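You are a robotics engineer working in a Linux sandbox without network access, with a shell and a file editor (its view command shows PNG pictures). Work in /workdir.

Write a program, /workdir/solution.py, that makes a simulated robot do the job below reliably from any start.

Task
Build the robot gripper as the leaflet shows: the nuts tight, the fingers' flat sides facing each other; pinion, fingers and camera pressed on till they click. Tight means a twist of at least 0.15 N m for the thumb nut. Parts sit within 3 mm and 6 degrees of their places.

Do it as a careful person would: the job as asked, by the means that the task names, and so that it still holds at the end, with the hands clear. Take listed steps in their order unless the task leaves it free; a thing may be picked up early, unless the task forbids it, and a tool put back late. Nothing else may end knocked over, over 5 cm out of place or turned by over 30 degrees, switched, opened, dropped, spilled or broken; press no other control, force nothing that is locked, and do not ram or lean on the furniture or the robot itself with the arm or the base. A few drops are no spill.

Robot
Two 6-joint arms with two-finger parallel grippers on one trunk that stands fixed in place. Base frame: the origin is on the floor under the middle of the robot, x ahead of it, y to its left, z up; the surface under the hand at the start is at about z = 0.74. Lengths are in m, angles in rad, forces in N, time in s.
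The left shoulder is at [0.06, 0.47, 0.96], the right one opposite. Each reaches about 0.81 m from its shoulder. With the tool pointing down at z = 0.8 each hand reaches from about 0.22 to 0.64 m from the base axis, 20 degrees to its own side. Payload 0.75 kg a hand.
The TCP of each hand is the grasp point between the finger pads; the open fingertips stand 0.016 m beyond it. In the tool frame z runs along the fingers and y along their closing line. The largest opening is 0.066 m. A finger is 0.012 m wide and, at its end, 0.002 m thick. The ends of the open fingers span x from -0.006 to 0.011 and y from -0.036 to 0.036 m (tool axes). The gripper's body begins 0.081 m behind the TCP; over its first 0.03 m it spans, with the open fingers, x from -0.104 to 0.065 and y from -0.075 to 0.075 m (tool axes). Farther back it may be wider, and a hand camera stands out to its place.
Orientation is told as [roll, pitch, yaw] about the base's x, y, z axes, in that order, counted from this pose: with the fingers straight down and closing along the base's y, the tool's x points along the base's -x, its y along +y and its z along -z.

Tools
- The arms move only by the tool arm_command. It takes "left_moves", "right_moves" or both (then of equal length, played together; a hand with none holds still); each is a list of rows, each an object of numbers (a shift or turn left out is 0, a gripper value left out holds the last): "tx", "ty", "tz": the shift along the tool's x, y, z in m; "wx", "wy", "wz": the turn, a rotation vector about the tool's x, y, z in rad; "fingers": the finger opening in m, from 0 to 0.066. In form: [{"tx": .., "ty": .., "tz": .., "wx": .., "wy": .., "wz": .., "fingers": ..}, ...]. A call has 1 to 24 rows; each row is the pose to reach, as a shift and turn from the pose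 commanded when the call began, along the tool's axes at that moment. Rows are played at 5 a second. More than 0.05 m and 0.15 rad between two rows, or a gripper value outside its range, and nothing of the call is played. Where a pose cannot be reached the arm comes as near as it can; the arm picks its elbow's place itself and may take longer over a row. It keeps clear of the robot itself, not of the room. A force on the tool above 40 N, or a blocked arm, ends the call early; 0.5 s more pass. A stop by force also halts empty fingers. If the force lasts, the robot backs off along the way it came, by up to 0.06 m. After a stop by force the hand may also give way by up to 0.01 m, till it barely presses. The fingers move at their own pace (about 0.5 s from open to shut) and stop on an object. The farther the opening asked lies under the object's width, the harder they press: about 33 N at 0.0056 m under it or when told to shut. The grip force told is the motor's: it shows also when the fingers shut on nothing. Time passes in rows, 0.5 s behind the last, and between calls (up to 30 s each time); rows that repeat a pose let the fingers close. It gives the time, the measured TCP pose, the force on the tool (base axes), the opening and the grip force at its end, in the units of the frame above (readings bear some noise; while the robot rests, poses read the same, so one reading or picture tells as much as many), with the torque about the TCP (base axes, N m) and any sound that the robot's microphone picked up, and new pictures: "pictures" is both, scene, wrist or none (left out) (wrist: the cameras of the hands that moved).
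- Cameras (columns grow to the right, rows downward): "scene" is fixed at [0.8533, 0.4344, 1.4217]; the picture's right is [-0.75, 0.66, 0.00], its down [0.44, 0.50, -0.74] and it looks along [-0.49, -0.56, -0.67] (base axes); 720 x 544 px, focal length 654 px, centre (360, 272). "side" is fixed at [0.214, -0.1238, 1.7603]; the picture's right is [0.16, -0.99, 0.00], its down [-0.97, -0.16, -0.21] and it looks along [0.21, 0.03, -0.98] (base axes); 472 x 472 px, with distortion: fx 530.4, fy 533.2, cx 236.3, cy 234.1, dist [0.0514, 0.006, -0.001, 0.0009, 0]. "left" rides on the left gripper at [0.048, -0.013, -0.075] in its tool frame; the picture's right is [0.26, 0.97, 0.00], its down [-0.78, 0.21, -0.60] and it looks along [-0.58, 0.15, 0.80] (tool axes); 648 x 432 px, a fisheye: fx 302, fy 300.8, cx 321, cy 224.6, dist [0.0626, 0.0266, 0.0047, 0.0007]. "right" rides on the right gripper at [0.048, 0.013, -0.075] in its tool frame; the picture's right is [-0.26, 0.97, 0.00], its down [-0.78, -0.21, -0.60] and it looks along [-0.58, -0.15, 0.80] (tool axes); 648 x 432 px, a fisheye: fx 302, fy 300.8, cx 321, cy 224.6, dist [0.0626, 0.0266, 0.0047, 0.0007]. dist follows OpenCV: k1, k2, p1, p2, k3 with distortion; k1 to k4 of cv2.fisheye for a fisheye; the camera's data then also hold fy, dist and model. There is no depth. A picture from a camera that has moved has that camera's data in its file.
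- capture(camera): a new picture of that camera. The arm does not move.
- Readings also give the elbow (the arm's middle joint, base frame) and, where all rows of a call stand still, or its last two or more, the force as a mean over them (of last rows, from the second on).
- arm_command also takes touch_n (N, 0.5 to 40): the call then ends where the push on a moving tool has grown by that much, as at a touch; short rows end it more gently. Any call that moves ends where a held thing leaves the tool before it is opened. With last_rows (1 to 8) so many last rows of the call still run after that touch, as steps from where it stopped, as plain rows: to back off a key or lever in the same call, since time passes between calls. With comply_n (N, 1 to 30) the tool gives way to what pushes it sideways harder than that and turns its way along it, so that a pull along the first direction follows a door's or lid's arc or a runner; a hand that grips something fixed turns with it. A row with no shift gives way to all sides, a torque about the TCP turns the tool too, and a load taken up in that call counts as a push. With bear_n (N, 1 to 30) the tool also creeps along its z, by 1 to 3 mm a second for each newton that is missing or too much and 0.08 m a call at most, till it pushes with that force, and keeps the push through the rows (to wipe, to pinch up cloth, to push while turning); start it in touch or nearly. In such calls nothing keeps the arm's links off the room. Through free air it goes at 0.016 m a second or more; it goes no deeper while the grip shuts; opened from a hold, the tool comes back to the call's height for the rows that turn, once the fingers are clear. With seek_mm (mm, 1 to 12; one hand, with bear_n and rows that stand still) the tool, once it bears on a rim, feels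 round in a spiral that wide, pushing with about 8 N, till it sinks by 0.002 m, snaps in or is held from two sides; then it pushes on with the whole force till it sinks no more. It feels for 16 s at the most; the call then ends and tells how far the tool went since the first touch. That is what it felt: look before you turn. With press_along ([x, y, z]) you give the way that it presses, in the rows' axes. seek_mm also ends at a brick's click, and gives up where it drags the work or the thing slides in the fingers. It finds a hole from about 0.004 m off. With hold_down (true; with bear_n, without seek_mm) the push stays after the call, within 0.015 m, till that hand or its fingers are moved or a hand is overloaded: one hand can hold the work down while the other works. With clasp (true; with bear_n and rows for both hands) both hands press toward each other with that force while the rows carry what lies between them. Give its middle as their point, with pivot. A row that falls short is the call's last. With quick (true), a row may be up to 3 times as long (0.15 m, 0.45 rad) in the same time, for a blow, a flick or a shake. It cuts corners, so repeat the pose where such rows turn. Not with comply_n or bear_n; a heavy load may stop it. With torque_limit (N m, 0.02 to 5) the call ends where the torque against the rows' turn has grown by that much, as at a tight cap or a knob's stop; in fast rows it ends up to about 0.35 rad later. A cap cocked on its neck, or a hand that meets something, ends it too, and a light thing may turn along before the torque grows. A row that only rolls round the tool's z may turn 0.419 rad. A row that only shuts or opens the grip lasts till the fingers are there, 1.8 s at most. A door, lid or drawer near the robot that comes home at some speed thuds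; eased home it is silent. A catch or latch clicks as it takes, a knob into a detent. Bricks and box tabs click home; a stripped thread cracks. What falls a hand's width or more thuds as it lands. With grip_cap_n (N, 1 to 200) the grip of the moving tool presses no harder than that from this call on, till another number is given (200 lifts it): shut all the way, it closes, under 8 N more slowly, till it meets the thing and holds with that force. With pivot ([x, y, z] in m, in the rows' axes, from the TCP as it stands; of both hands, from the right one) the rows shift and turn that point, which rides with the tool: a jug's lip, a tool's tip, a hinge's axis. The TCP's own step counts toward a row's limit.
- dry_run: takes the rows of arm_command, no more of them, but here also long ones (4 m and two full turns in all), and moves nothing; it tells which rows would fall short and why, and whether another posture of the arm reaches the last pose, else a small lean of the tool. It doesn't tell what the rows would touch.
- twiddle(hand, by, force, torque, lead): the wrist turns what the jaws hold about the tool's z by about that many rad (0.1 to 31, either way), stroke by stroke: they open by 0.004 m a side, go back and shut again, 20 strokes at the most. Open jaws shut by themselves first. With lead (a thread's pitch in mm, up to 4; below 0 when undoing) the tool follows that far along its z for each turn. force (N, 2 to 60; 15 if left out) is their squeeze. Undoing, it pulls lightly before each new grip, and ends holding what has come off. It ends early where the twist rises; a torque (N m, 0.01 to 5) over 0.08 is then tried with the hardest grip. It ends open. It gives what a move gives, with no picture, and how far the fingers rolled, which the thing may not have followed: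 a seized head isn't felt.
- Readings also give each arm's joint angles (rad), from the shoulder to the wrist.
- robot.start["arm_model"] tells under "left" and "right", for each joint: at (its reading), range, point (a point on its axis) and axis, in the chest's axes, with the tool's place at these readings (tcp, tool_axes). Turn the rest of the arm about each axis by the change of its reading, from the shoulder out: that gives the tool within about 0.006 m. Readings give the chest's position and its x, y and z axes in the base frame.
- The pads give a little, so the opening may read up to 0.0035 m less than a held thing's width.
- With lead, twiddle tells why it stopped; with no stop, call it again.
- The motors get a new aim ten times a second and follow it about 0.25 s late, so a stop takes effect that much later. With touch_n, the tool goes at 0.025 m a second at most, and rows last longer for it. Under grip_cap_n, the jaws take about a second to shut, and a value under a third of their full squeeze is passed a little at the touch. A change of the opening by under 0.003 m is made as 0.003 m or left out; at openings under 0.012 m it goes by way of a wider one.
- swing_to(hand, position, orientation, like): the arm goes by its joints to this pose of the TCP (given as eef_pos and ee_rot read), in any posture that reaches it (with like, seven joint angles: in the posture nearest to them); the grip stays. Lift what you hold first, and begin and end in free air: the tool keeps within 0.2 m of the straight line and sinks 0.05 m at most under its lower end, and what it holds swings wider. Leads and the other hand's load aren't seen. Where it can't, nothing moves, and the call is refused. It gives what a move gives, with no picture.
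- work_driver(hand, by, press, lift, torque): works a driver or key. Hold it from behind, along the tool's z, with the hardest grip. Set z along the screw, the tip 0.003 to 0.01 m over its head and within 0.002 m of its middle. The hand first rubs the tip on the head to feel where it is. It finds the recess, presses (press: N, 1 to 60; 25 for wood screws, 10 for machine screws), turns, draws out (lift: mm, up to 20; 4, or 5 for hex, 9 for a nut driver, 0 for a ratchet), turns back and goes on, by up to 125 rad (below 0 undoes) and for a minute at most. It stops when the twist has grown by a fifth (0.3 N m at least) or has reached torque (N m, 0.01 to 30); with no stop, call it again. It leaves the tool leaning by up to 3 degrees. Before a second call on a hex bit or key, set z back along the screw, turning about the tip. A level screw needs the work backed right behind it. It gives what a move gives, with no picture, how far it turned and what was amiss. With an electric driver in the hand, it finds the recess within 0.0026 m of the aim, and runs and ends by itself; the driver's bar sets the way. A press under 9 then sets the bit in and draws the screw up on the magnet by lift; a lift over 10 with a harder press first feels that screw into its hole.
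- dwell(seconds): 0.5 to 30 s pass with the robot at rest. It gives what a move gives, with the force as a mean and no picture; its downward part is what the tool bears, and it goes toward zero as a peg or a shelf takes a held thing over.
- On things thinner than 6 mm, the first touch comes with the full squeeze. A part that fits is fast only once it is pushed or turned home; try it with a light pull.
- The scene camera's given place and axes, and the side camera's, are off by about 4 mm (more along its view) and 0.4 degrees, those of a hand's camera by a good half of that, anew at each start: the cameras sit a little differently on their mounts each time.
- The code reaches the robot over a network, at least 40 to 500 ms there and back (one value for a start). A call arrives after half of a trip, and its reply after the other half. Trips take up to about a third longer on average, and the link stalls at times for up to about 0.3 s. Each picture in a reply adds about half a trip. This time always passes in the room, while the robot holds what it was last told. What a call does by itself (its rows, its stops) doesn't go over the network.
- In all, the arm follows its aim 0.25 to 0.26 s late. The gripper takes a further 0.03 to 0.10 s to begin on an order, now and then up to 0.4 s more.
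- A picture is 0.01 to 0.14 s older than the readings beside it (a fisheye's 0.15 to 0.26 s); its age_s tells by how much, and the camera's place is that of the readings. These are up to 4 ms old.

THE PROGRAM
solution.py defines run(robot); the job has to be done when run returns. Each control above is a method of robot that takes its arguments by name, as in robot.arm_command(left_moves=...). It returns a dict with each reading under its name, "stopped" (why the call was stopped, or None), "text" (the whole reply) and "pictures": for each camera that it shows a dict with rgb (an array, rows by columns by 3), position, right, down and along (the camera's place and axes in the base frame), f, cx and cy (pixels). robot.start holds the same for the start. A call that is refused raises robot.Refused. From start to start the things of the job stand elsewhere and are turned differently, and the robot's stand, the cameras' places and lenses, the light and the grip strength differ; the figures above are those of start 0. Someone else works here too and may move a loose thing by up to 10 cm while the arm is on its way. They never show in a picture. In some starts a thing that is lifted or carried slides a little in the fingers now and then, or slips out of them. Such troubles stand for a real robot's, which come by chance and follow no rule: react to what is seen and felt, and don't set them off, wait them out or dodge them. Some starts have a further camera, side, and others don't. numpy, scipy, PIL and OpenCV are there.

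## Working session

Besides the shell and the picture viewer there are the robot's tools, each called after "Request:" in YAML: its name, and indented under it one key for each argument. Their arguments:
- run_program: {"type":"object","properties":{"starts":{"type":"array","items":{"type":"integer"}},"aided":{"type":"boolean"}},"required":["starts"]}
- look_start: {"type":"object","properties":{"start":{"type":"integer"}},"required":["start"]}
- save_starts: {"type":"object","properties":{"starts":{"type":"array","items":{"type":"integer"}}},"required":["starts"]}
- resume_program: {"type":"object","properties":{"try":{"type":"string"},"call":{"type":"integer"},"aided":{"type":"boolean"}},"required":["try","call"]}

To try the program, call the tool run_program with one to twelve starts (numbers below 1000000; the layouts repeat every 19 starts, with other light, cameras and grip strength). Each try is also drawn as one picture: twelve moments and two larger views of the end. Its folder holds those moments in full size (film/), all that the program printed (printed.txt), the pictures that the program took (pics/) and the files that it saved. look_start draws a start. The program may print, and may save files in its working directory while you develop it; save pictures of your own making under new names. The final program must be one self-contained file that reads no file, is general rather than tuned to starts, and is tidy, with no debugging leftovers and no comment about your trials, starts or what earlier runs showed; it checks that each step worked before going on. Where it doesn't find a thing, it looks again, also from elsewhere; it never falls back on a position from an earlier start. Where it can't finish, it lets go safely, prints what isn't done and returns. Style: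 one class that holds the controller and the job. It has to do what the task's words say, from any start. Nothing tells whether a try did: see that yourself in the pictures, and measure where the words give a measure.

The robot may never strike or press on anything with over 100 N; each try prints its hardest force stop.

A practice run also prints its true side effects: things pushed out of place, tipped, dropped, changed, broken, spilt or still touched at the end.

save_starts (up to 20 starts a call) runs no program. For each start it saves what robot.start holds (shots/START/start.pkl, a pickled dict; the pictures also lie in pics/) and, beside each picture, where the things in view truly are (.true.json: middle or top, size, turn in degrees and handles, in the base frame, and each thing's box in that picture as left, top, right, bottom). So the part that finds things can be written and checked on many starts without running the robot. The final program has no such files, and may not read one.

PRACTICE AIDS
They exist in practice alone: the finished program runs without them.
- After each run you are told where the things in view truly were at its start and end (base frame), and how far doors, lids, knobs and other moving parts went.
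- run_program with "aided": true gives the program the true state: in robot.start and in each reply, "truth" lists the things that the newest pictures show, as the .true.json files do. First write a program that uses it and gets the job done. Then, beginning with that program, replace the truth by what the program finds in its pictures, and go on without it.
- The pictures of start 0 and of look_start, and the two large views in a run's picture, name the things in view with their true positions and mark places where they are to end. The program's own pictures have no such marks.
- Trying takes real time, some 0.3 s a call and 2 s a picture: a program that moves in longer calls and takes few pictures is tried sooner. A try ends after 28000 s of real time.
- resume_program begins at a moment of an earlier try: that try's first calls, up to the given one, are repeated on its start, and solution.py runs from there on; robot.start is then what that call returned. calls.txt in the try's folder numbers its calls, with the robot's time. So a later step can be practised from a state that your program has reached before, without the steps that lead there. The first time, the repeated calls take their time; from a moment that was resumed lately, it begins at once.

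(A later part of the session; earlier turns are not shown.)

```bash
cd /workdir; cat src/c_arm.py src/d_kit.py
```

```text
from b_vision import *


# ---------------------------------------------------------------- the arm

UPPER_ARM, FOREARM, HAND = 0.30594, 0.3, 0.1998
FLANGE = np.array([[0, 0, 1], [0, 1, 0], [-1, 0, 0]], float)
DOWN = np.diag([-1.0, 1.0, -1.0])
WIDEST = 0.066
PADS = np.array([2.5, 0, 12]) * MM
ARM_SAG, HAND_SAG = np.array([[0, 0.04, 0.032, 0, 0, 0], [0, 0.002, 0, 0.008, 0.0065, 0]])
FRICTION, LOAD_FRICTION = np.array([[0.0024, 0, 0.007, 0.003, 0.0033, 0.0027], [0, 0.029, 0, 0, 0, 0]])
STIFFNESS = np.array([50, 265, 227, 78, 40, 10.0])


def spins(axis, angles):
    """Rotation matrices about a coordinate axis for an array of angles."""
    i, j = (axis + 1) % 3, (axis + 2) % 3
    R = np.zeros(np.shape(angles) + (3, 3))
    R[..., axis, axis] = 1
    R[..., i, i] = R[..., j, j] = np.cos(angles)
    R[..., j, i] = np.sin(angles)
    R[..., i, j] = -R[..., j, i]
    return R


def forward(shoulder, q):
    """Tool poses for joint angles (..., 6)."""
    upper = spins(2, q[..., 0]) @ spins(1, q[..., 1])
    fore = upper @ spins(1, q[..., 2])
    hand = fore @ spins(0, q[..., 3]) @ spins(1, q[..., 4]) @ spins(0, q[..., 5])
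    M = np.zeros(q.shape[:-1] + (4, 4))
    M[..., :3, :3] = hand @ FLANGE
    M[..., :3, 3] = shoulder + UPPER_ARM * upper[..., 0] + FOREARM * fore[..., 0] + HAND * hand[..., 0]
    M[..., 3, 3] = 1
    return M


def backward(shoulder, M):
    """Joint angles for tool poses (..., 4, 4); beyond its reach the arm comes out straight."""
    w = M[..., :3, 3] - HAND * M[..., :3, 2] - shoulder
    d = np.linalg.norm(w, axis=-1)
    waist = np.arctan2(w[..., 1], w[..., 0])
    elbow = np.arccos(np.clip((d * d - UPPER_ARM ** 2 - FOREARM ** 2) / (2 * UPPER_ARM * FOREARM), -1, 1))
    lift = -np.arcsin(w[..., 2] / d) - np.arctan2(FOREARM * np.sin(elbow), UPPER_ARM + FOREARM * np.cos(elbow))
    W = spins(1, -lift - elbow) @ spins(2, -waist) @ M[..., :3, :3] @ FLANGE.T
    return np.stack([waist, lift, elbow, np.arctan2(W[..., 1, 0], -W[..., 2, 0]),
                     np.arccos(np.clip(W[..., 0, 0], -1, 1)), np.arctan2(W[..., 0, 1], W[..., 0, 2])], -1)


def jacobian(shoulder, q, point):
    """Shift of a point that rides with the tool, and the tool's turn, per radian of each joint."""
    M = forward(shoulder, q + np.vstack([np.zeros(6), 1e-6 * np.eye(6)]))
    D = (M[1:] @ inverse(M[0]) - np.eye(4)) * 1e6
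    return np.vstack([(D @ np.r_[point, 1])[:, :3].T, D[:, 2, 1], D[:, 0, 2], D[:, 1, 0]])


def leads(arm, q):
    """How far the commands have to lead the joints in a posture: against the arm's weight, and against friction."""
    J = jacobian(arm.shoulder, q, move(forward(arm.shoulder, q), (0, 0, -HAND)))
    hand = np.cross(J[3:].T, forward(arm.shoulder, q)[:3, 2])[:, 2]
    return ARM_SAG * J[2] + HAND_SAG * hand, FRICTION + LOAD_FRICTION * np.abs(J[2] + 0.1 * hand)


def strain(arm, q):
    """A cost of postures that grows toward the arm's limits and is infinite beyond them."""
    elbow, bend, rolls = q[..., 2], q[..., 4], np.abs(q - arm.zero)[..., [3, 5]]
    allowed = ((elbow > 0.3) & (elbow < 2.6) & (bend > 0.2) & (bend < 2.0) & (rolls[..., 0] < 2.0)
               & (rolls[..., 1] < 2.92) & (np.abs(q[..., 0]) < 1.6))
    cost = (np.maximum(0, 0.7 - elbow) * 2.5) ** 2 + (np.maximum(0, 0.6 - bend) * 2.5) ** 2
    return np.where(allowed, cost + np.maximum(0, rolls[..., 1] - 2.5) ** 2, np.inf)


def read_pose(reply, name):
    return pose(Rotation.from_euler('xyz', reply[name + '_ee_rot']).as_matrix() @ DOWN, reply[name + '_eef_pos'])


JAW = make_shape([(outline(-21, 20, 5.4, 24, -38), outline(-1.7, 7.8, 0, 2, 16.3)),
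                  (outline(-26, 28, 6.6, 27, -47), outline(-21, 21.5, 5.4, 26, -38)),
                  (outline(-29, 26, 7.5, 28, -60), outline(-26, 28, 6.6, 27, -47)),
                  block(-30, 20, 7.5, 28, -81, -60)], step=2)
PALM = make_shape([block(-32, 32, -75, 75, -130, -81), block(30, 65, -35, 35, -130, -78),
                   (outline(-112, -30, -26, 26, -130), outline(-104, -30, -26, 26, -92))], step=8)
JAW_EDGES = (np.array([[(-2.05, 0.11, 16.6), (-23.08, 5.89, -42.53)], [(-1.23, -0.04, 17.3), (5.06, 0.12, 17.64)],
                       [(7.77, 2.14, 18.47), (16.78, 19.98, -24.94)], [(2.03, 2.06, -0.98), (8.7, 5.53, -35.36)],
                       [(8.68, 6.01, -40.6), (14.56, 7.1, -47.03)], [(-5.43, 7.29, -54.61), (12.2, 7.73, -54.46)],
                       [(0.2, 2.4, -4.48), (-15.78, 6.73, -49.56)]]) + (0.15, 0, -1.15)) * MM


def jaw_poses(opening):
    return [pose(np.diag([1.0, s, 1.0]), [0, s * opening / 2, 0]) for s in (1, -1)]


def fit_mount(views, told):
    """The hand camera's pose in the tool's axes, from the edges of the open fingers in its pictures."""
    along = np.linspace(0, 1, 14)[:, None, None]
    line = (JAW_EDGES[:, 0] * (1 - along) + JAW_EDGES[:, 1] * along).transpose(1, 0, 2).reshape(-1, 3)
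    way = np.repeat(unit(JAW_EDGES[:, 1] - JAW_EDGES[:, 0]), 14, 0)
    points = np.vstack([move(N, line) for N in jaw_poses(WIDEST)])
    tangents = np.vstack([way @ N[:3, :3].T for N in jaw_poses(WIDEST)])
    edge, prior = np.arange(len(points)) // 14, np.diag(1 / np.repeat([0.003, 0.003], 3) ** 2)
    best = None
    for guess in itertools.product((0, 0.004, -0.004), repeat=3):
        x = np.r_[guess, 0, 0, 0]
        for sigma in (10, 7, 5, 4, 3, 2, 1.5, 1, 1):
            back = inverse(told @ twist(x))
            P, known, pull, support = move(back, points), prior.copy(), -prior @ x, 0
            for view in views:
                px, normal, gain = edge_lines(view, P, tangents @ back[:3, :3].T)
                offset, weight = edge_offsets(view, px, normal, edge, sigma)
                weight = (weight ** (4 if sigma > 3 else 1)) * in_picture(view, P)[1] / (1 + (offset / (0.6 * sigma)) ** 2)
                J = -np.hstack([gain, np.cross(P, gain)])
                known += J.T @ (J * weight[:, None]) / len(views)
                pull += J.T @ (weight * offset) / len(views)
                support += weight.mean() / len(views)
            x = x + np.linalg.solve(known, pull)
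        if best is None or support > best.support:
            best = Rec(pose=told @ twist(x), known=known, support=support)
    return best
from c_arm import *


# ---------------------------------------------------------------- the kit

MAT_TOP, MAT_THICKNESS = 0.75, 0.01
MAT_LOW, MAT_HIGH, LEAFLET_FOOT = np.array([-0.185, -0.36]), np.array([0.115, 0.36]), 0.145
WORK_LOW, WORK_HIGH = np.array([-0.21, -0.46]), np.array([LEAFLET_FOOT, 0.46])
RAIL_TOP = 0.012
STUDS = [(x, y) for x in (22.5, -22.5) for y in (62, -62)]
X, Y = np.eye(3)[:2]
LEVEL_SPREAD, LEANING_SPREAD = (0.004, 0.004, 0.0015, 0.02, 0.02, 0.2), (0.006, 0.006, 0.006, 0.12, 0.12, 0.2)
REGRIP = 1.5
PITCH, NUT_RUN, NUT_GRIP, NUT_OPENING, STROKE_STEP, TIGHT = 0.001, 0.0062, 0.011, 0.031, 0.13, 0.26


def base_shape():
    solids = [block(-30, 30, -74, 74, 0, 6, 4), block(-62, -29, -16, 16, 0, 6)]
    solids += frame((-15.4, 15.4, -36.9, 14.9), (-12.4, 12.4, -33.9, 11.9), 6, 18)
    solids += frame((-57.1, -40.8, -10.2, 10.2), (-53.2, -44.7, -6.25, 6.25), 6, 20)
    solids += [rod(x, y, 6, 6, 42) for x, y in STUDS]
    red = make_shape(solids, step=1.5, colours=('red',))
    for x, y in STUDS:
        a, b = np.sign([x, y])
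        solids += [rod(x, y, 2.9, 42, 67.4), rod(x, y, 2.9, 67.4, 68.4, 2),
                   block(*sorted([a * 30.4, a * 38.4]), *sorted([b * 56.4, b * 74.4]), 0, 8),
                   block(*sorted([a * 12.4, a * 38.4]), *sorted([b * 74.4, b * 82.4]), 0, 8)]
    return make_shape(solids, step=1.5, colours=('red', 'white')), red


def fixture_shapes():
    """What is fixed on the mat: two rails and a socket that stand up, two plates and a label that lie flat."""
    rails, socket = [block(30, 106, y - 4, y + 4, 0, 12) for y in (180, 260)], [block(-24, -6, 309, 331, 0, 14)]
    flat = [block(-127, -111, y - 11, y + 11, 0, 1) for y in (-152, -262)] + [block(-180, -162, -67, 67, 0, 0.5)]
    return [make_shape(solids, step=3, colours=('white', 'grey', 'black')) for solids in (rails, socket, flat)]


def part_shapes():
    rim = outline(-30, 30, -74, 74, 0, 4)
    ends = [np.vstack([rim[:10], [[-30, 52, 0], [30, 52, 0]]]), np.vstack([rim[10:], [[30, -52, 0], [-30, -52, 0]]])]
    track = [block(-30, 30, -74, 74, 0, 4, 4), block(17.3, 30, -53, 53, 4, 15), block(-30, -17.3, -53, 53, 4, 15),
             block(-9, 9, -53, 53, 4, 8)] + [(e + [0, 0, 4], e + [0, 0, 15]) for e in ends]
    track_holes = [(circle(x, y, z, 3.4), s) for x, y in STUDS for z, s in ((15, 1), (0, -1))]
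    return {
        'servo': make_shape([block(-11.9, 11.9, -22.4, 22.4, 0, 33.9, 1), rod(0, 11, 4, 33.9, 45), rod(0, 11, 2.9, 45, 50.6)],
                            [(circle(x, y, 34.2, 1.5, 12), 1) for x in (9, -9) for y in (19.5, -19.5)]),
        'track': make_shape(track, track_holes + [(circle(0, 0, 8, 5.3), 1), (circle(0, 0, 0, 5.3), -1)], 1.5),
        'pinion': make_shape([rod(0, 0, 10.35, 0, 6.6), rod(0, 0, 6.35, 6.6, 15.8)], [(circle(0, 0, 0, 3.15), -1)]),
        'rack': make_shape([block(9.3, 17, 0, 62, 0, 10), block(-8, 9.3, 0, 20, 4, 10), block(-8, 8, 0, 20, 10, 18),
                            block(-3.8, 3.8, 5.2, 14.8, 18, 29)]),
        'keeper': make_shape([block(-7.5, 7.5, -74, 74, 0, 4, 3.5)],
                             [(circle(0, y, z, 3.4), s) for y in (62, -62) for z, s in ((4, 1), (0, -1))], 1.5),
        'nut': make_shape([rod(0, 0, 10.7, 4, 16), rod(0, 0, 6.5, 0, 4)],
                          [(circle(0, 0, 16, 3.1), 1), (circle(0, 0, 0, 3.1), -1)]),
        'finger': make_shape([block(-8, 8, -9, 9, 0, 11.8), (outline(-8, 8, -9, 9, 11.8), outline(-8, 8, -9, -0.1, 48)),
                              block(-5.45, 5.45, -6.9, -2.1, 48, 64.8)], [(outline(-4, 4, -5, 5, 0), -1)]),
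        'pad': make_shape([block(-8.8, 8.8, -5.8, 5.8, 0.1, 21.8)]),
        'camera': make_shape([block(-10.75, 10.75, -12.8, 12.8, 11.5, 34.3, 1.2), block(-4, 4, -6, 6, 0, 11.5),
                              rod(0, 0, 6.9, 34.3, 42.9)], [(circle(0, 0, 42.9, 4.6), 1)]),
    }


def make_kit():
    """Each kind of part: its colours, its count, the turns that leave it alike, and its holds.

    A hold is a point (mm), the line along which the fingers close, the width there (mm) and a cost;
    holds that cost 1 or more serve only to move a part on the mat."""
    half, full = [np.eye(3), rot_z(np.pi)], [rot_z(a) for a in np.arange(24) * np.pi / 12]
    dark = ('grey', 'black', 'white')
    kinds = [
        Rec(name='servo', colours=('black',) + dark, count=1, alike=half[:1],
            holds=[((0, y, z), X, 24, abs(y) / 40 + (z - 23) / 20) for y in (-10, 0, 10) for z in (23, 30)]
            + [((0, 0, 23), Y, 45, 0.1), ((0, 0, 30), Y, 45, 0.5), ((0, -10, 17), UP, 34, 1)]),
        Rec(name='track', colours=('white',), count=1, alike=half,
            holds=[((0, y, z), X, 60, (y / 40) ** 2 + (z - 8) / 12) for y in (-39, -20, 0, 20, 39) for z in (8, 13)]),
        Rec(name='pinion', colours=('orange', 'yellow'), count=1, alike=full,
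            holds=[((0, 0, 13), X, 13, 0), ((0, 0, 15.5), X, 13, 0.1), ((0, 0, 5.5), X, 20, 0.6), ((0, 0, 2), X, 20, 1),
                   ((0, 0, 8), UP, 16, 1.5)]),
        Rec(name='rack', colours=('blue',), count=2, alike=half[:1],
            holds=[((0, 10, 13), Y, 20, 0), ((0, 10, 17), Y, 20, 0.3), ((0, 10, 16), X, 16, 0.3),
                   ((0, 10, 24), X, 7.6, 0.5), ((0, 10, 24), Y, 9.6, 0.5), ((-5, 10, 11), Y, 20, 0.5), ((6, 10, 8), Y, 20, 1)]
            + [((13.15, y, 7), X, 7.7, 1) for y in (32, 52)] + [((13.15, y, 5), UP, 10, 1) for y in (32, 52)]),
        Rec(name='keeper', colours=('white',), count=2, alike=half + [rot_x(np.pi), rot_y(np.pi)],
            holds=[((0, y, z), X, 15, (y / 60) ** 2 + abs(y) / 300 + cost)
                   for y in (-48, -15, 0, 15, 48) for z, cost in ((3.5, 0), (0.5, 0), (5, 0.3), (-1, 0.3))]),
        Rec(name='nut', colours=('yellow', 'orange'), count=4, alike=full,
            holds=[((0, 0, 10), X, 21.5, 0), ((0, 0, 14), X, 21.5, 0.4), ((0, 0, 6), X, 21.5, 1), ((0, 0, 8), UP, 16, 1.5)]),
        Rec(name='finger', colours=('red',), count=2, alike=half[:1],
            holds=[((0, -3, z), X, 16, abs(z - 25) / 40) for z in (8, 15, 25, 35, 44)]
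            + [((0, 0, 8), Y, 18, 1), ((0, -4.5, 56), X, 10.9, 1), ((0, -4.5, 56), Y, 4.8, 1)]),
        Rec(name='pad', colours=('black',) + dark, count=2, alike=half,
            holds=[((0, 0, z), line, width, cost + abs(z - 11) / 15) for z in (6, 11, 16)
                   for line, width, cost in ((X, 18, 0), (Y, 12, 0.2))]
            + [((0, y, 11), X, 18, 0.5) for y in (-3, 3)] + [((0, 0, 11), UP, 22, 1.5)]),
        Rec(name='camera', colours=dark, count=1, alike=half,
            holds=[((0, 0, z), line, width, abs(z - 22) / 20) for z in (17, 22, 30) for line, width in ((Y, 26), (X, 22))]),
    ]
    shapes = part_shapes()
    for kind in kinds:
        kind.shape = kind.core = kind.hull = shapes[kind.name]
        if kind.name == 'pinion':
            kind.core = make_shape([rod(0, 0, 9, 0, 2), rod(0, 0, 6, 2, 16)])
            kind.hull = make_shape([rod(0, 0, 10.35, 0, 8), rod(0, 0, 6.35, 8, 16)])
        kind.shape.colours, kind.colour = kind.colours, kind.colours[0]
        kind.centre = centre_of(kind.core)
        kind.round = len(kind.alike) == len(full)
        looks = kind.alike + [rot_x(np.pi), rot_y(np.pi)] * (kind.name == 'pad')
        kind.alike, kind.looks_alike = (np.array([pose(R, kind.shape.middle - R @ kind.shape.middle) for R in turns])
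                                        for turns in (kind.alike, looks))
        kind.rests = distinct(kind, resting_ups(kind.core), 0.1)
        kind.stands = kind.rests[:1] + [up for up in kind.rests[1:]
                                        if steadiness(kind.shape, up) > 0.2 or kind.round and abs(up[2]) < 0.3]
        kind.leans = distinct(kind, spread_directions(110), 0.22)
        kind.edge_count = mean_edge_count(kind.shape)
        kind.upright = 3 if kind.name == 'nut' else 1.5
        kind.dip, kind.drop = (2.5 * MM, 3 * MM) if kind.name == 'keeper' else (0, 0)
        kind.clicks = kind.name in ('pinion', 'finger', 'camera')
        kind.forces = (14, 21, 27, 32, 36, 36) if kind.clicks else {'keeper': (), 'pad': (12, 22)}.get(kind.name, (10,))
        kind.grips = None
    return {kind.name: kind for kind in kinds}


def mean_edge_count(shape):
    """How many edge points a picture of a shape shows on average."""
    counts = []
    for way in spread_directions(12):
        f1, f2 = shape.n1 @ way, shape.n2 @ way
        facing = np.where(shape.kind == 1, f1 * f2 < 0, np.maximum(f1, f2) > 0.03)
        counts.append((~blocked(shape, shape.middle + way, shape.points[facing])).sum())
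    return np.mean(counts)


def spread_directions(n):
    z, a = 1 - (2 * np.arange(n) + 1) / n, np.arange(n) * np.pi * (3 - np.sqrt(5))
    return np.stack([np.sqrt(1 - z * z) * np.cos(a), np.sqrt(1 - z * z) * np.sin(a), z], -1)


def centre_of(shape):
    cloud = np.stack(np.meshgrid(*np.linspace(shape.low, shape.high, 25)[1::2].T), -1).reshape(-1, 3)
    return cloud[depth_in(shape, cloud) > 0].mean(0)


def resting_ups(shape):
    """The directions, in a shape's axes, that point up when it rests on a level surface."""
    centre = centre_of(shape)
    faces = np.unique(ConvexHull(shape.corners).equations.round(6), axis=0)
    heights = -(faces[:, :3] @ centre + faces[:, 3])
    feet = centre + faces[:, :3] * heights[:, None]
    stable = (feet @ faces[:, :3].T + faces[:, 3]).max(1) < 1e-6
    return -faces[stable, :3][np.argsort(faces[stable, 2])]


def steadiness(shape, up):
    """The tangent of the tilt that topples a shape from a rest."""
    corners = shape.corners @ turn_onto(up, UP).T
    centre = turn_onto(up, UP) @ centre_of(shape)
    feet = corners[corners[:, 2] < corners[:, 2].min() + 0.05 * MM, :2]
    if len(feet) < 3:
        return 0
    sides = ConvexHull(feet, qhull_options='QJ').equations
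    return -(sides[:, :2] @ centre[:2] + sides[:, 2]).max() / (centre[2] - corners[:, 2].min())


def distinct(kind, ups, angle):
    kept = []
    for up in ups:
        if all((kind.alike[:, :3, :3] @ up @ other).max() < np.cos(angle) for other in kept):
            kept.append(up)
    return kept


def turn_onto(a, b):
    """The shortest rotation that takes direction a to direction b."""
    axis = np.cross(a, b)
    if np.linalg.norm(axis) < 1e-6:
        return np.eye(3) if a @ b > 0 else turn(np.pi * unit(np.cross(a, X if abs(a[0]) < 0.9 else Y)))
    return turn(unit(axis) * np.arctan2(np.linalg.norm(axis), a @ b))


def laid(shape, R, xy, floor):
    """The pose of a shape turned by R, with its middle over xy, that just touches a floor."""
    return pose(R, np.r_[xy - (R @ shape.middle)[:2], floor - (shape.corners @ R[2]).min()])


def postures(kind, ups, steps):
    """Rotations that bring each of these directions up, at so many headings; of alike ones only one."""
    out = []
    for up in ups:
        same = int((kind.alike[:, :3, :3] @ up @ up > 0.9999).sum())
        out += [rot_z(2 * np.pi * i / steps) @ turn_onto(up, UP) for i in range(max(1, steps // same))]
    return out


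def distance_between(a, A, b, B, reach=0.02):
    """The distance between two shapes at poses A and B (negative inside each other), counted up to a reach."""
    least = reach
    if np.linalg.norm(move(A, a.middle) - move(B, b.middle)) < a.radius + b.radius + reach:
        D = inverse(A) @ B
        for shape, points in ((a, move(D, b.points)), (b, move(inverse(D), a.points))):
            points = points[((points > shape.low - least) & (points < shape.high + least)).all(1)]
            if len(points):
                least = min(least, -depth_in(shape, points).max())
    return least


def grips_of(kind):
    """All ways to hold a part: the tool's pose in the part's axes, the part's width there, and a cost."""
    if kind.grips is None:
        found = []
        for (point, line, width, cost), sign, a in itertools.product(kind.holds, (1, -1), np.radians(np.arange(0, 360, 7.5))):
            z = turn(line * a) @ (X if line[2] else -UP)
            R = np.stack([np.cross(sign * line, z), sign * line, z], 1)
            grip = pose(R, np.array(point) * MM - R @ PADS)
            if distance_between(PALM, grip, kind.hull, np.eye(4)) > 3 * MM and all(
                    distance_between(JAW, grip @ N, kind.hull, np.eye(4), 0.002) > 0.3 * MM for N in jaw_poses((width + 2) * MM)):
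                turns = kind.alike[:12] if kind.round and not line[2] else [np.eye(4)]
                found += [(N @ grip, width * MM, cost) for N in turns]
        poses, widths, costs = map(np.array, zip(*found))
        kind.grips = Rec(poses=poses, widths=widths, costs=costs)
    return kind.grips


def unlike(kind, A, B):
    """The angle between two poses of a part, short of the turns that leave its outline alike."""
    traces = np.einsum('ij,nji->n', A[:3, :3].T @ B[:3, :3], kind.looks_alike[:, :3, :3])
    return float(np.arccos(np.clip((traces.max() - 1) / 2, -1, 1)))


def steps_of_leaflet():
    """The leaflet's steps: the kind of part, its pose in the base's axes, how deep it goes on (mm), and its slider.

    A slider is a rack with its finger and pad; it is free to move along the track."""
    half = rot_z(np.pi)
    steps = [('servo', None, (0, -11, 6), 12, 0), ('track', None, (0, 0, 42), 26.4, 0), ('pinion', None, (0, 0, 51), 5.6, 0),
             ('rack', None, (0, -42, 46), 11, -1), ('rack', half, (0, 42, 46), 11, 1),
             ('keeper', None, (22.5, 0, 57), 11.4, 0), ('keeper', None, (-22.5, 0, 57), 11.4, 0)]
    steps += [('nut', None, (x, y, 61.5), 6.9, 0) for x, y in STUDS]
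    steps += [('finger', half, (0, -32, 65), 10, -1), ('finger', None, (0, 32, 65), 10, 1),
              ('pad', None, (0, -27.5, 113.2), 16.3, -1), ('pad', None, (0, 27.5, 113.2), 16.3, 1),
              ('camera', None, (-49, 0, 8.5), 11.5, 0)]
    return [Rec(name=name, place=pose(R, np.array(p) * MM), depth=depth * MM, slider=slider, part=None, done=False)
            for name, R, p, depth, slider in steps]
```

```bash
cd /workdir; cat src/e_core.py
```

```text
from d_kit import *


class Trouble(Exception):
    """A step did not work out and has to be taken again."""


class Core:

    def __init__(self, robot):
        self.robot = robot
        self.kit = make_kit()
        self.base_shape, self.base_red = base_shape()
        self.fixtures = fixture_shapes()
        self.base = None
        self.parts = []
        self.sounds = ''
        self.decoys = []
        self.rng = np.random.default_rng(0)
        self.steps = steps_of_leaflet()
        start, self.arms = robot.start, []
        for name, side in (('right', -1), ('left', 1)):
            read = read_pose(start, name)
            self.arms.append(Rec(
                name=name, side=side, aim=read, anchored=False, zero=np.zeros(6), load=None, parked=False, gain=np.ones(3, np.float32),
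                shoulder=np.add(start['chest position'], start['arm_model'][name]['point'][1]),
                mount=inverse(read) @ place_of(start['pictures'][name]), lens=lens_of(start['pictures'][name]),
                picture_size=np.shape(start['pictures'][name]['rgb'])[:2]))
        self.take_readings(start)

    # ------------------------------------------------------------ moving

    def take_readings(self, reply):
        self.reply = reply
        for arm in self.arms:
            arm.read = read_pose(reply, arm.name)
            arm.q = backward(arm.shoulder, arm.read) + arm.zero
            arm.tool = forward(arm.shoulder, arm.q)
            arm.opening = reply[arm.name + '_opening']
            arm.force = np.array(reply[arm.name + '_ft_force'])

    def anchor(self, arm):
        """Tell the arm to rest where it is; after that its commanded pose is known exactly."""
        aim = forward(arm.shoulder, arm.q - arm.zero + leads(arm, arm.q)[0])
        angles = Rotation.from_matrix(aim[:3, :3] @ DOWN.T).as_euler('xyz')
        try:
            self.take_readings(self.robot.swing_to(hand=arm.name, position=aim[:3, 3].tolist(), orientation=angles.tolist(),
                                                   like=self.reply[arm.name + '_joint angles']))
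            arm.anchored = not self.reply['stopped']
        except self.robot.Refused:
            arm.anchored = False
        arm.aim = aim if arm.anchored else arm.read
        self.note('anchor', arm)

    def lag(self, arm):
        """How far each joint's command lies ahead of the joint."""
        return backward(arm.shoulder, arm.aim) + arm.zero - arm.q

    def send(self, arm, aims, fingers=None, **options):
        """Command these joint angles, one a row; gives the reason if the robot stopped short."""
        aims = np.array(aims) - arm.zero
        aims[:, 2] = np.maximum(aims[:, 2], 0.15)
        poses = [arm.aim]
        for M in forward(arm.shoulder, aims):
            last, step = poses[-1], twist_of(inverse(poses[-1]) @ M)
            n = int(max(np.linalg.norm(step[:3]) / 0.048, np.linalg.norm(step[3:]) / 0.145)) + 1
            poses += [last @ twist(step * i / n) for i in range(1, n)] + [M]
        for first in range(1, len(poses), 24):
            back, chunk = inverse(arm.aim), poses[first:first + 24]
            rows = [dict(zip(('tx', 'ty', 'tz', 'wx', 'wy', 'wz'), map(float, twist_of(back @ M)))) for M in chunk]
            if fingers is not None:
                rows[0]['fingers'] = float(np.clip(fingers, 0, WIDEST))
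            last_chunk = first + 24 >= len(poses)
            wanted = {key: value for key, value in options.items() if last_chunk or key != 'pictures'}
            self.take_readings(self.robot.arm_command(**{arm.name + '_moves': rows}, **wanted))
            self.sounds += self.reply['text']
            arm.aim = chunk[-1]
            stopped = self.reply['stopped'] or ('a row fell short' if 'short by' in self.reply['text'] else None)
            if stopped:
                self.anchor(arm)
            if arm.load and arm.opening < 0.3 * arm.load.width:
                self.lose_load(arm)
            if stopped:
                return stopped
        return None

    def lose_load(self, arm):
        name, arm.load = arm.load.kind.name, None
        raise Trouble(f'the {name} slipped out of the fingers')

    def drive(self, arm, aims, **options):
        """Command joint angles on a move that should run to its end."""
        stopped = self.send(arm, aims, **options)
        if stopped:
            raise Trouble(f'the {arm.name} arm was stopped: {stopped}')

    def aims_along(self, arm, path, rest=0):
        """The commands that take the joints through a path, leading each by what friction and sag hold it back."""
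        q, (sag, friction), aims = arm.q, leads(arm, arm.q), []
        drag = np.clip(self.lag(arm) - sag, -friction, friction)
        for goal in path:
            sag, friction = leads(arm, goal)
            drag = drag + (friction * np.sign(goal - q) - drag) * np.minimum(1, np.abs(goal - q) / 0.002)
            aims.append(goal + sag + drag)
            q = goal
        return aims + aims[-1:] * rest

    def follow(self, arm, path, rest=0, **options):
        self.drive(arm, self.aims_along(arm, path, rest), **options)

    def relax(self, arm, **options):
        """Take all push off the hand."""
        self.drive(arm, [arm.q + leads(arm, arm.q)[0]] * 2, **options)

    def straight(self, arm, start, goal, pace):
        """Joint angles along a straight line of the tool, at most pace metres apart."""
        way, spin = goal[:3, 3] - start[:3, 3], turn_vector(goal[:3, :3] @ start[:3, :3].T)
        n = max(2, int(max(np.linalg.norm(way), np.linalg.norm(spin) * 0.2) / pace) + 1)
        poses = [pose(turn(spin * s) @ start[:3, :3], start[:3, 3] + way * s) for s in np.arange(1, n + 1) / n]
        return list(backward(arm.shoulder, np.array(poses)))

    def glide(self, arm, goal, pace=0.008, **options):
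        self.follow(arm, self.straight(arm, arm.tool, goal, pace), **options)

    def work_fingers(self, arm, opening, **options):
        """Open or shut the fingers while the arm stays as it is commanded."""
        self.drive(arm, [arm.q + self.lag(arm)], fingers=opening, **options)

    def raised(self, arm, tool, height):
        """A tool pose lifted by a height, and drawn in as far as the arm's reach asks."""
        wrist = tool[:3, 3] - HAND * tool[:3, 2] - arm.shoulder
        reach = max(np.linalg.norm(wrist), 0.598)
        out = min(np.hypot(*wrist[:2]), np.sqrt(reach ** 2 - (wrist[2] + height) ** 2))
        return shift(np.r_[unit(wrist[:2]) * out - wrist[:2], height]) @ tool

    def sweep(self, arm, a, b):
        """Joint angles on a gently starting and ending move between two postures."""
        share = np.linspace(0, 1, 41)
        poses = forward(arm.shoulder, a + (b - a) * share[:, None])
        steps = [max(np.linalg.norm(B[:3, 3] - A[:3, 3]) / 0.04, angle_of(A[:3, :3].T @ B[:3, :3]) / 0.135)
                 for A, B in zip(poses, poses[1:])]
        length = np.r_[0, np.cumsum(steps) + 1e-9 * np.arange(1, 41)]
        n = int(length[-1]) + 3
        paces = np.minimum(1, 0.4 * np.minimum(np.arange(1, n + 1), np.arange(n, 0, -1)))
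        return [a + (b - a) * s for s in np.interp(np.cumsum(paces) / paces.sum() * length[-1], length, share)]

    def travel(self, arm, goal, fingers=None, rest=0, **options):
        """Bring the tool to a pose by the lowest way that clears everything."""
        if not arm.parked:
            self.make_room(arm)
        if not arm.anchored:
            self.anchor(arm)
        things, opening = self.obstacles(), arm.opening if fingers is None else fingers
        ends = [self.clearance(arm, M, opening, things) for M in (arm.tool, goal)]
        for height in (0, 0.015, 0.03, 0.05, 0.07, 0.1, 0.13, 0.17):
            level = min(arm.tool[2, 3], goal[2, 3]) + height
            above = [self.raised(arm, M, max(level - M[2, 3], min(height, 0.03) * (gap < 0.012)))
                     for M, gap in zip((arm.tool, goal), ends)]
            middle = self.sweep(arm, *backward(arm.shoulder, np.array(above)))
            checked = np.vstack([middle, (np.array(middle[1:]) + middle[:-1]) / 2])
            if all(self.clearance(arm, M, opening, things) > 0.011 for M in forward(arm.shoulder, checked)):
                break
        rise, sink = [self.straight(arm, A, B, 0.02) if abs(A[2, 3] - B[2, 3]) > MM else []
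                      for A, B in ((arm.tool, above[0]), (above[1], goal))]
        self.follow(arm, rise + middle + sink, rest, fingers=fingers, **options)

    def make_room(self, arm):
        """Park the other arm at its own side."""
        for other in self.arms:
            if other is not arm and not other.parked:
                self.park(other)

    def park(self, arm):
        arm.parked = True
        self.travel(arm, pose(DOWN, arm.shoulder + (0.26, -0.04 * arm.side, 0.02)))

    def use(self, arm):
        self.make_room(arm)
        arm.parked = False
        return arm

    # ------------------------------------------------------------ what is in the way

    def obstacles(self, without=None):
        things = [(part.kind.shape, part.pose) for part in self.parts if part is not without]
        return things + [(shape, self.base) for shape in (self.base_shape, *self.fixtures[:2]) if self.base is not None]

    def floor_under(self, points):
        """The height of the mat, or beside it of the table, under points."""
        if self.base is None:
            return np.full(np.shape(points)[:-1], MAT_TOP)
        local = (np.asarray(points)[..., :2] - self.base[:2, 3]) @ self.base[:2, :2]
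        on_mat = ((local > MAT_LOW) & (local < MAT_HIGH)).all(-1)
        return self.base[2, 3] - MAT_THICKNESS * ~on_mat

    def room_above_table(self, points):
        """How far points stay from the table and from the leaflets that lean behind the mat."""
        room = points[..., 2] - self.floor_under(points)
        if self.base is not None:
            local = move(inverse(self.base), points)
            room = np.minimum(room, (LEAFLET_FOOT - local[..., 0]) * 0.94 + (local[..., 2] + MAT_THICKNESS) * 0.34)
        return room.min(-1)

    def clearance(self, arm, tool, opening, things, loaded=True, dip=0):
        """The least distance of the hand, and of what it holds, from the table and from these things."""
        bodies = [(JAW, tool @ N) for N in jaw_poses(opening)] + [(PALM, tool)]
        if loaded and arm.load:
            bodies.append((arm.load.kind.shape, tool @ arm.load.hold))
        least = min(0.02, *(self.room_above_table(move(M, shape.corners)) + dip for shape, M in bodies))
        for (a, A), (b, B) in itertools.product(bodies, things):
            least = min(least, distance_between(a, A, b, B, max(least, MM)))
        return least

    # ------------------------------------------------------------ looking

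    def hand_view(self, arm, picture=None):
        """The hand camera's picture, with its true place, its colours balanced and the fingers masked."""
        view = make_view(picture or self.reply['pictures'][arm.name])
        view.arm, view.read, view.opening = arm, arm.read, arm.opening
        self.settle_view(view)
        self.balance(view, arm.gain)
        arm.gain = view.gain
        return view

    def settle_view(self, view):
        arm = view.arm
        view.tool = forward(arm.shoulder, backward(arm.shoulder, view.read) + arm.zero)
        view.camera = view.tool @ arm.mount
        view.covers = [(JAW, inverse(arm.mount) @ N, 0.7 * MM) for N in jaw_poses(view.opening)]

    def balance(self, view, fallback):
        """Scale the colours so that the mat has its usual one."""
        view.gain = fallback
        if self.base is not None:
            grid = np.stack([*np.meshgrid(*np.linspace(MAT_LOW, MAT_HIGH, 50).T), np.zeros((50, 50))], -1)
            rgb, free = self.pixels_at(view, move(self.base, grid))
            rgb = rgb[free & (rgb.min(-1) > 50) & (rgb[..., 2] > 1.03 * rgb[..., 0]) & (rgb[..., 2] < 2 * rgb[..., 0])]
            if len(rgb) > 30:
                view.gain = MAT_COLOUR / np.median(rgb, axis=0)

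    def pixels_at(self, view, grid):
        """The picture's colours at a grid of points, and which of them are in sight."""
        points = move(inverse(view.camera), grid)
        px, free = in_picture(view, points)
        for shape, N, margin in view.covers:
            back = inverse(N)
            free[free] = ~blocked(shape, back[:3, 3], move(back, points[free]), -2 * margin)
        return sample(view.image, px), free

    def look_from(self, arm, tool, **options):
        self.travel(self.use(arm), tool, rest=1, pictures='wrist', **options)
        return self.hand_view(arm)

    def look_again(self, arm):
        self.work_fingers(arm, None, pictures='wrist')
        return self.hand_view(arm)

    def viewpoints(self, arm, target, distance, ray, leans=(0, 0.2, 0.4, 0.6), sways=(0,)):
        """Reachable tool poses whose camera sees a target along a ray of the tool's axes, with their costs."""
        out = unit((target - arm.shoulder) * (1, 1, 0))
        poses, costs = [], []
        for lean, sway, yaw in itertools.product(leans, sways, np.arange(24) * np.pi / 12):
            R = turn(np.cross(out, UP) * lean + out * sway) @ rot_z(yaw) @ DOWN
            poses.append(pose(R, target - R @ (unit(ray) * distance + arm.mount[:3, 3])))
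            costs.append(lean ** 2 + sway ** 2 + 4 * max(0, (R @ unit(ray))[2] + 0.75))
        q = backward(arm.shoulder, np.array(poses))
        costs = costs + strain(arm, q) + 0.1 * np.abs(q - arm.q)[:, 5]
        return [(costs[i], poses[i]) for i in np.argsort(costs) if np.isfinite(costs[i])]

    def is_roomy(self, arm, tool, gap=0.015):
        return self.clearance(arm, tool, WIDEST, self.obstacles()) > gap

    # ------------------------------------------------------------ the base and the arms' true geometry

    def red_spots(self, view):
        """Places on the table, largest first, where a picture shows enough red to be the base."""
        xs, ys = np.arange(0.2, 0.66, 0.002), np.arange(-0.45, 0.45, 0.002)
        grid = np.stack([*np.meshgrid(xs, ys), np.full((len(ys), len(xs)), MAT_TOP + 0.008)], -1)
        rgb, free = self.pixels_at(view, grid)
        mask = cv2.morphologyEx(((likeness(rgb, 'red') > 0.5) & free).astype(np.uint8), cv2.MORPH_OPEN, np.ones((3, 3)))
        count, _, stats, middles = cv2.connectedComponentsWithStats(mask)
        spots = [(stats[i, 4], np.array([xs[0] + 0.002 * middles[i, 0], ys[0] + 0.002 * middles[i, 1], MAT_TOP]))
                 for i in range(1, count) if stats[i, 4] > 700]
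        return [spot for _, spot in sorted(spots, key=lambda item: -item[0])]

    def base_candidates(self):
        """Where the base may be: by the fixed cameras first, then by the hands' from several places."""
        for arm in self.arms:
            self.park(arm)
        for camera in ('scene', 'side'):
            if camera in self.robot.start['pictures']:
                yield from self.red_spots(make_view(self.robot.capture(camera=camera)['pictures'][camera]))[:2]
        for arm, y in itertools.product(self.arms, (0.1, 0.25)):
            yield from self.red_spots(self.look_from(arm, pose(DOWN, (0.42, y * arm.side, 0.95))))[:2]

    def sight_base(self, view, guess, slack):
        """The base's pose as one picture shows it, searched within some slack of a guess."""
        starts = [guess]
        if slack:
            half = 1.15 * self.base_red.radius
            patch = make_patch(view, view.camera, move(guess, self.base_red.middle), half + slack, int(80 * (1 + slack / half)))
            turns = [guess @ pose(rot_z(a)) for a in np.linspace(-7, 7, 13) * slack]
            starts = [shift(way) @ M for _, M, way in match_outlines(patch, 'red', self.base_red, turns, 80)[:2]]
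        sights, spread, fits = [(view, view.camera)], np.repeat([0.003 + slack / 3, 0.01 + slack * 2], 3), []
        for M in starts:
            if slack:
                M = fit([(self.base_red, np.eye(4))], M, sights, spread, (10, 8, 6, 6, 4, 3), 'red').pose
            fits.append(fit([(self.base_shape, np.eye(4))], M, sights, spread, (3, 2, 2, 1.5, 1, 1)))
        return max(fits, key=lambda found: found.support)

    def calibrate(self):
        """Find the base, and from views of it the zeros of both arms' joints and the places of their cameras."""
        sightings = []
        for spot in self.base_candidates():
            self.base = shift(spot)
            arms = sorted(self.arms, key=lambda arm: np.linalg.norm(arm.shoulder - spot))
            if all(self.calibrate_arm(arm, sightings) for arm in arms):
                return
            self.base, sightings = None, []
        raise Trouble('the base was not found')

    def calibrate_arm(self, arm, sightings):
        views, taken = [], []
        for attempt in range(11):
            first = not any(s.arm is arm for s in sightings)
            target = move(self.base, (-0.008, 0, 0.015))
            choices = self.viewpoints(arm, target, 0.26 if first else 0.21, (-0.2, 0, 1), sways=(0, -0.35, 0.35))
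            for i, (cost, M) in enumerate(choices):
                novelty = min([np.abs(backward(arm.shoulder, M) - q)[3:] @ (1, 1, 0.6) for q in taken], default=0)
                choices[i] = (cost - 2 * min(novelty, 1.0), M)
            tool = next(M for _, M in sorted(choices, key=lambda item: item[0])
                        if self.is_roomy(arm, M, 0.019) and M[2, 3] > MAT_TOP + 0.11)
            views.append(self.look_from(arm, tool, fingers=WIDEST))
            taken.append(arm.q)
            if attempt in (0, 2, 5):
                arm.by_fingers = fit_mount(views, inverse(arm.read) @ place_of(self.reply['pictures'][arm.name]))
                arm.mount = arm.by_fingers.pose
                self.settle_view(views[-1])
            found = self.sight_base(views[-1], self.base, 0.06 if first else 0.015)
            self.note('base', views[-1], found)
            if found.support > 0.35 and found.count > 400:
                sightings.append(Rec(arm=arm, q=arm.q - arm.zero, base=inverse(views[-1].camera) @ found.pose))
                self.solve_geometry(sightings)
            elif attempt >= 2 and first:
                return False
            if sum(s.arm is arm for s in sightings) >= 7:
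                break
        return True

    def solve_geometry(self, sightings):
        arms = [arm for arm in self.arms if any(s.arm is arm for s in sightings)]
        origin = self.base[:2, 3].copy()

        def unpack(x):
            base = pose(rot_z(x[3]), np.r_[origin + x[:2], MAT_TOP + x[2]])
            return base, [(arm, x[4 + 12 * k:10 + 12 * k], x[10 + 12 * k:16 + 12 * k]) for k, arm in enumerate(arms)]

        def misfit(x):
            base, unknowns = unpack(x)
            errors = [x[:4] / (0.02, 0.02, 0.001, 0.05)]
            for arm, zero, mount in unknowns:
                own = [s for s in sightings if s.arm is arm]
                D = inverse(base) @ forward(arm.shoulder, np.array([s.q for s in own]) + zero) @ (
                    arm.by_fingers.pose @ twist(mount)) @ np.array([s.base for s in own])
                errors += [D[:, :3, 3].ravel() / 0.0004, Rotation.from_matrix(D[:, :3, :3]).as_rotvec().ravel() / 0.002,
                           zero / (0.02, 0.01, 0.01, 0.05, 0.05, 0.05), np.linalg.cholesky(arm.by_fingers.known).T @ mount]
            return np.concatenate(errors)

        x = np.concatenate([np.zeros(4)] + [np.r_[arm.zero, np.zeros(6)] for arm in arms])
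        x = least_squares(misfit, least_squares(misfit, x, x_scale=0.01).x, loss='soft_l1', f_scale=2, x_scale=0.01).x
        self.base, unknowns = unpack(x)
        for arm, zero, mount in unknowns:
            arm.zero, arm.mount = zero, arm.by_fingers.pose @ twist(mount)
        self.take_readings(self.reply)
        self.note('geometry', x, misfit(x))

    def note(self, *what):
        pass
```

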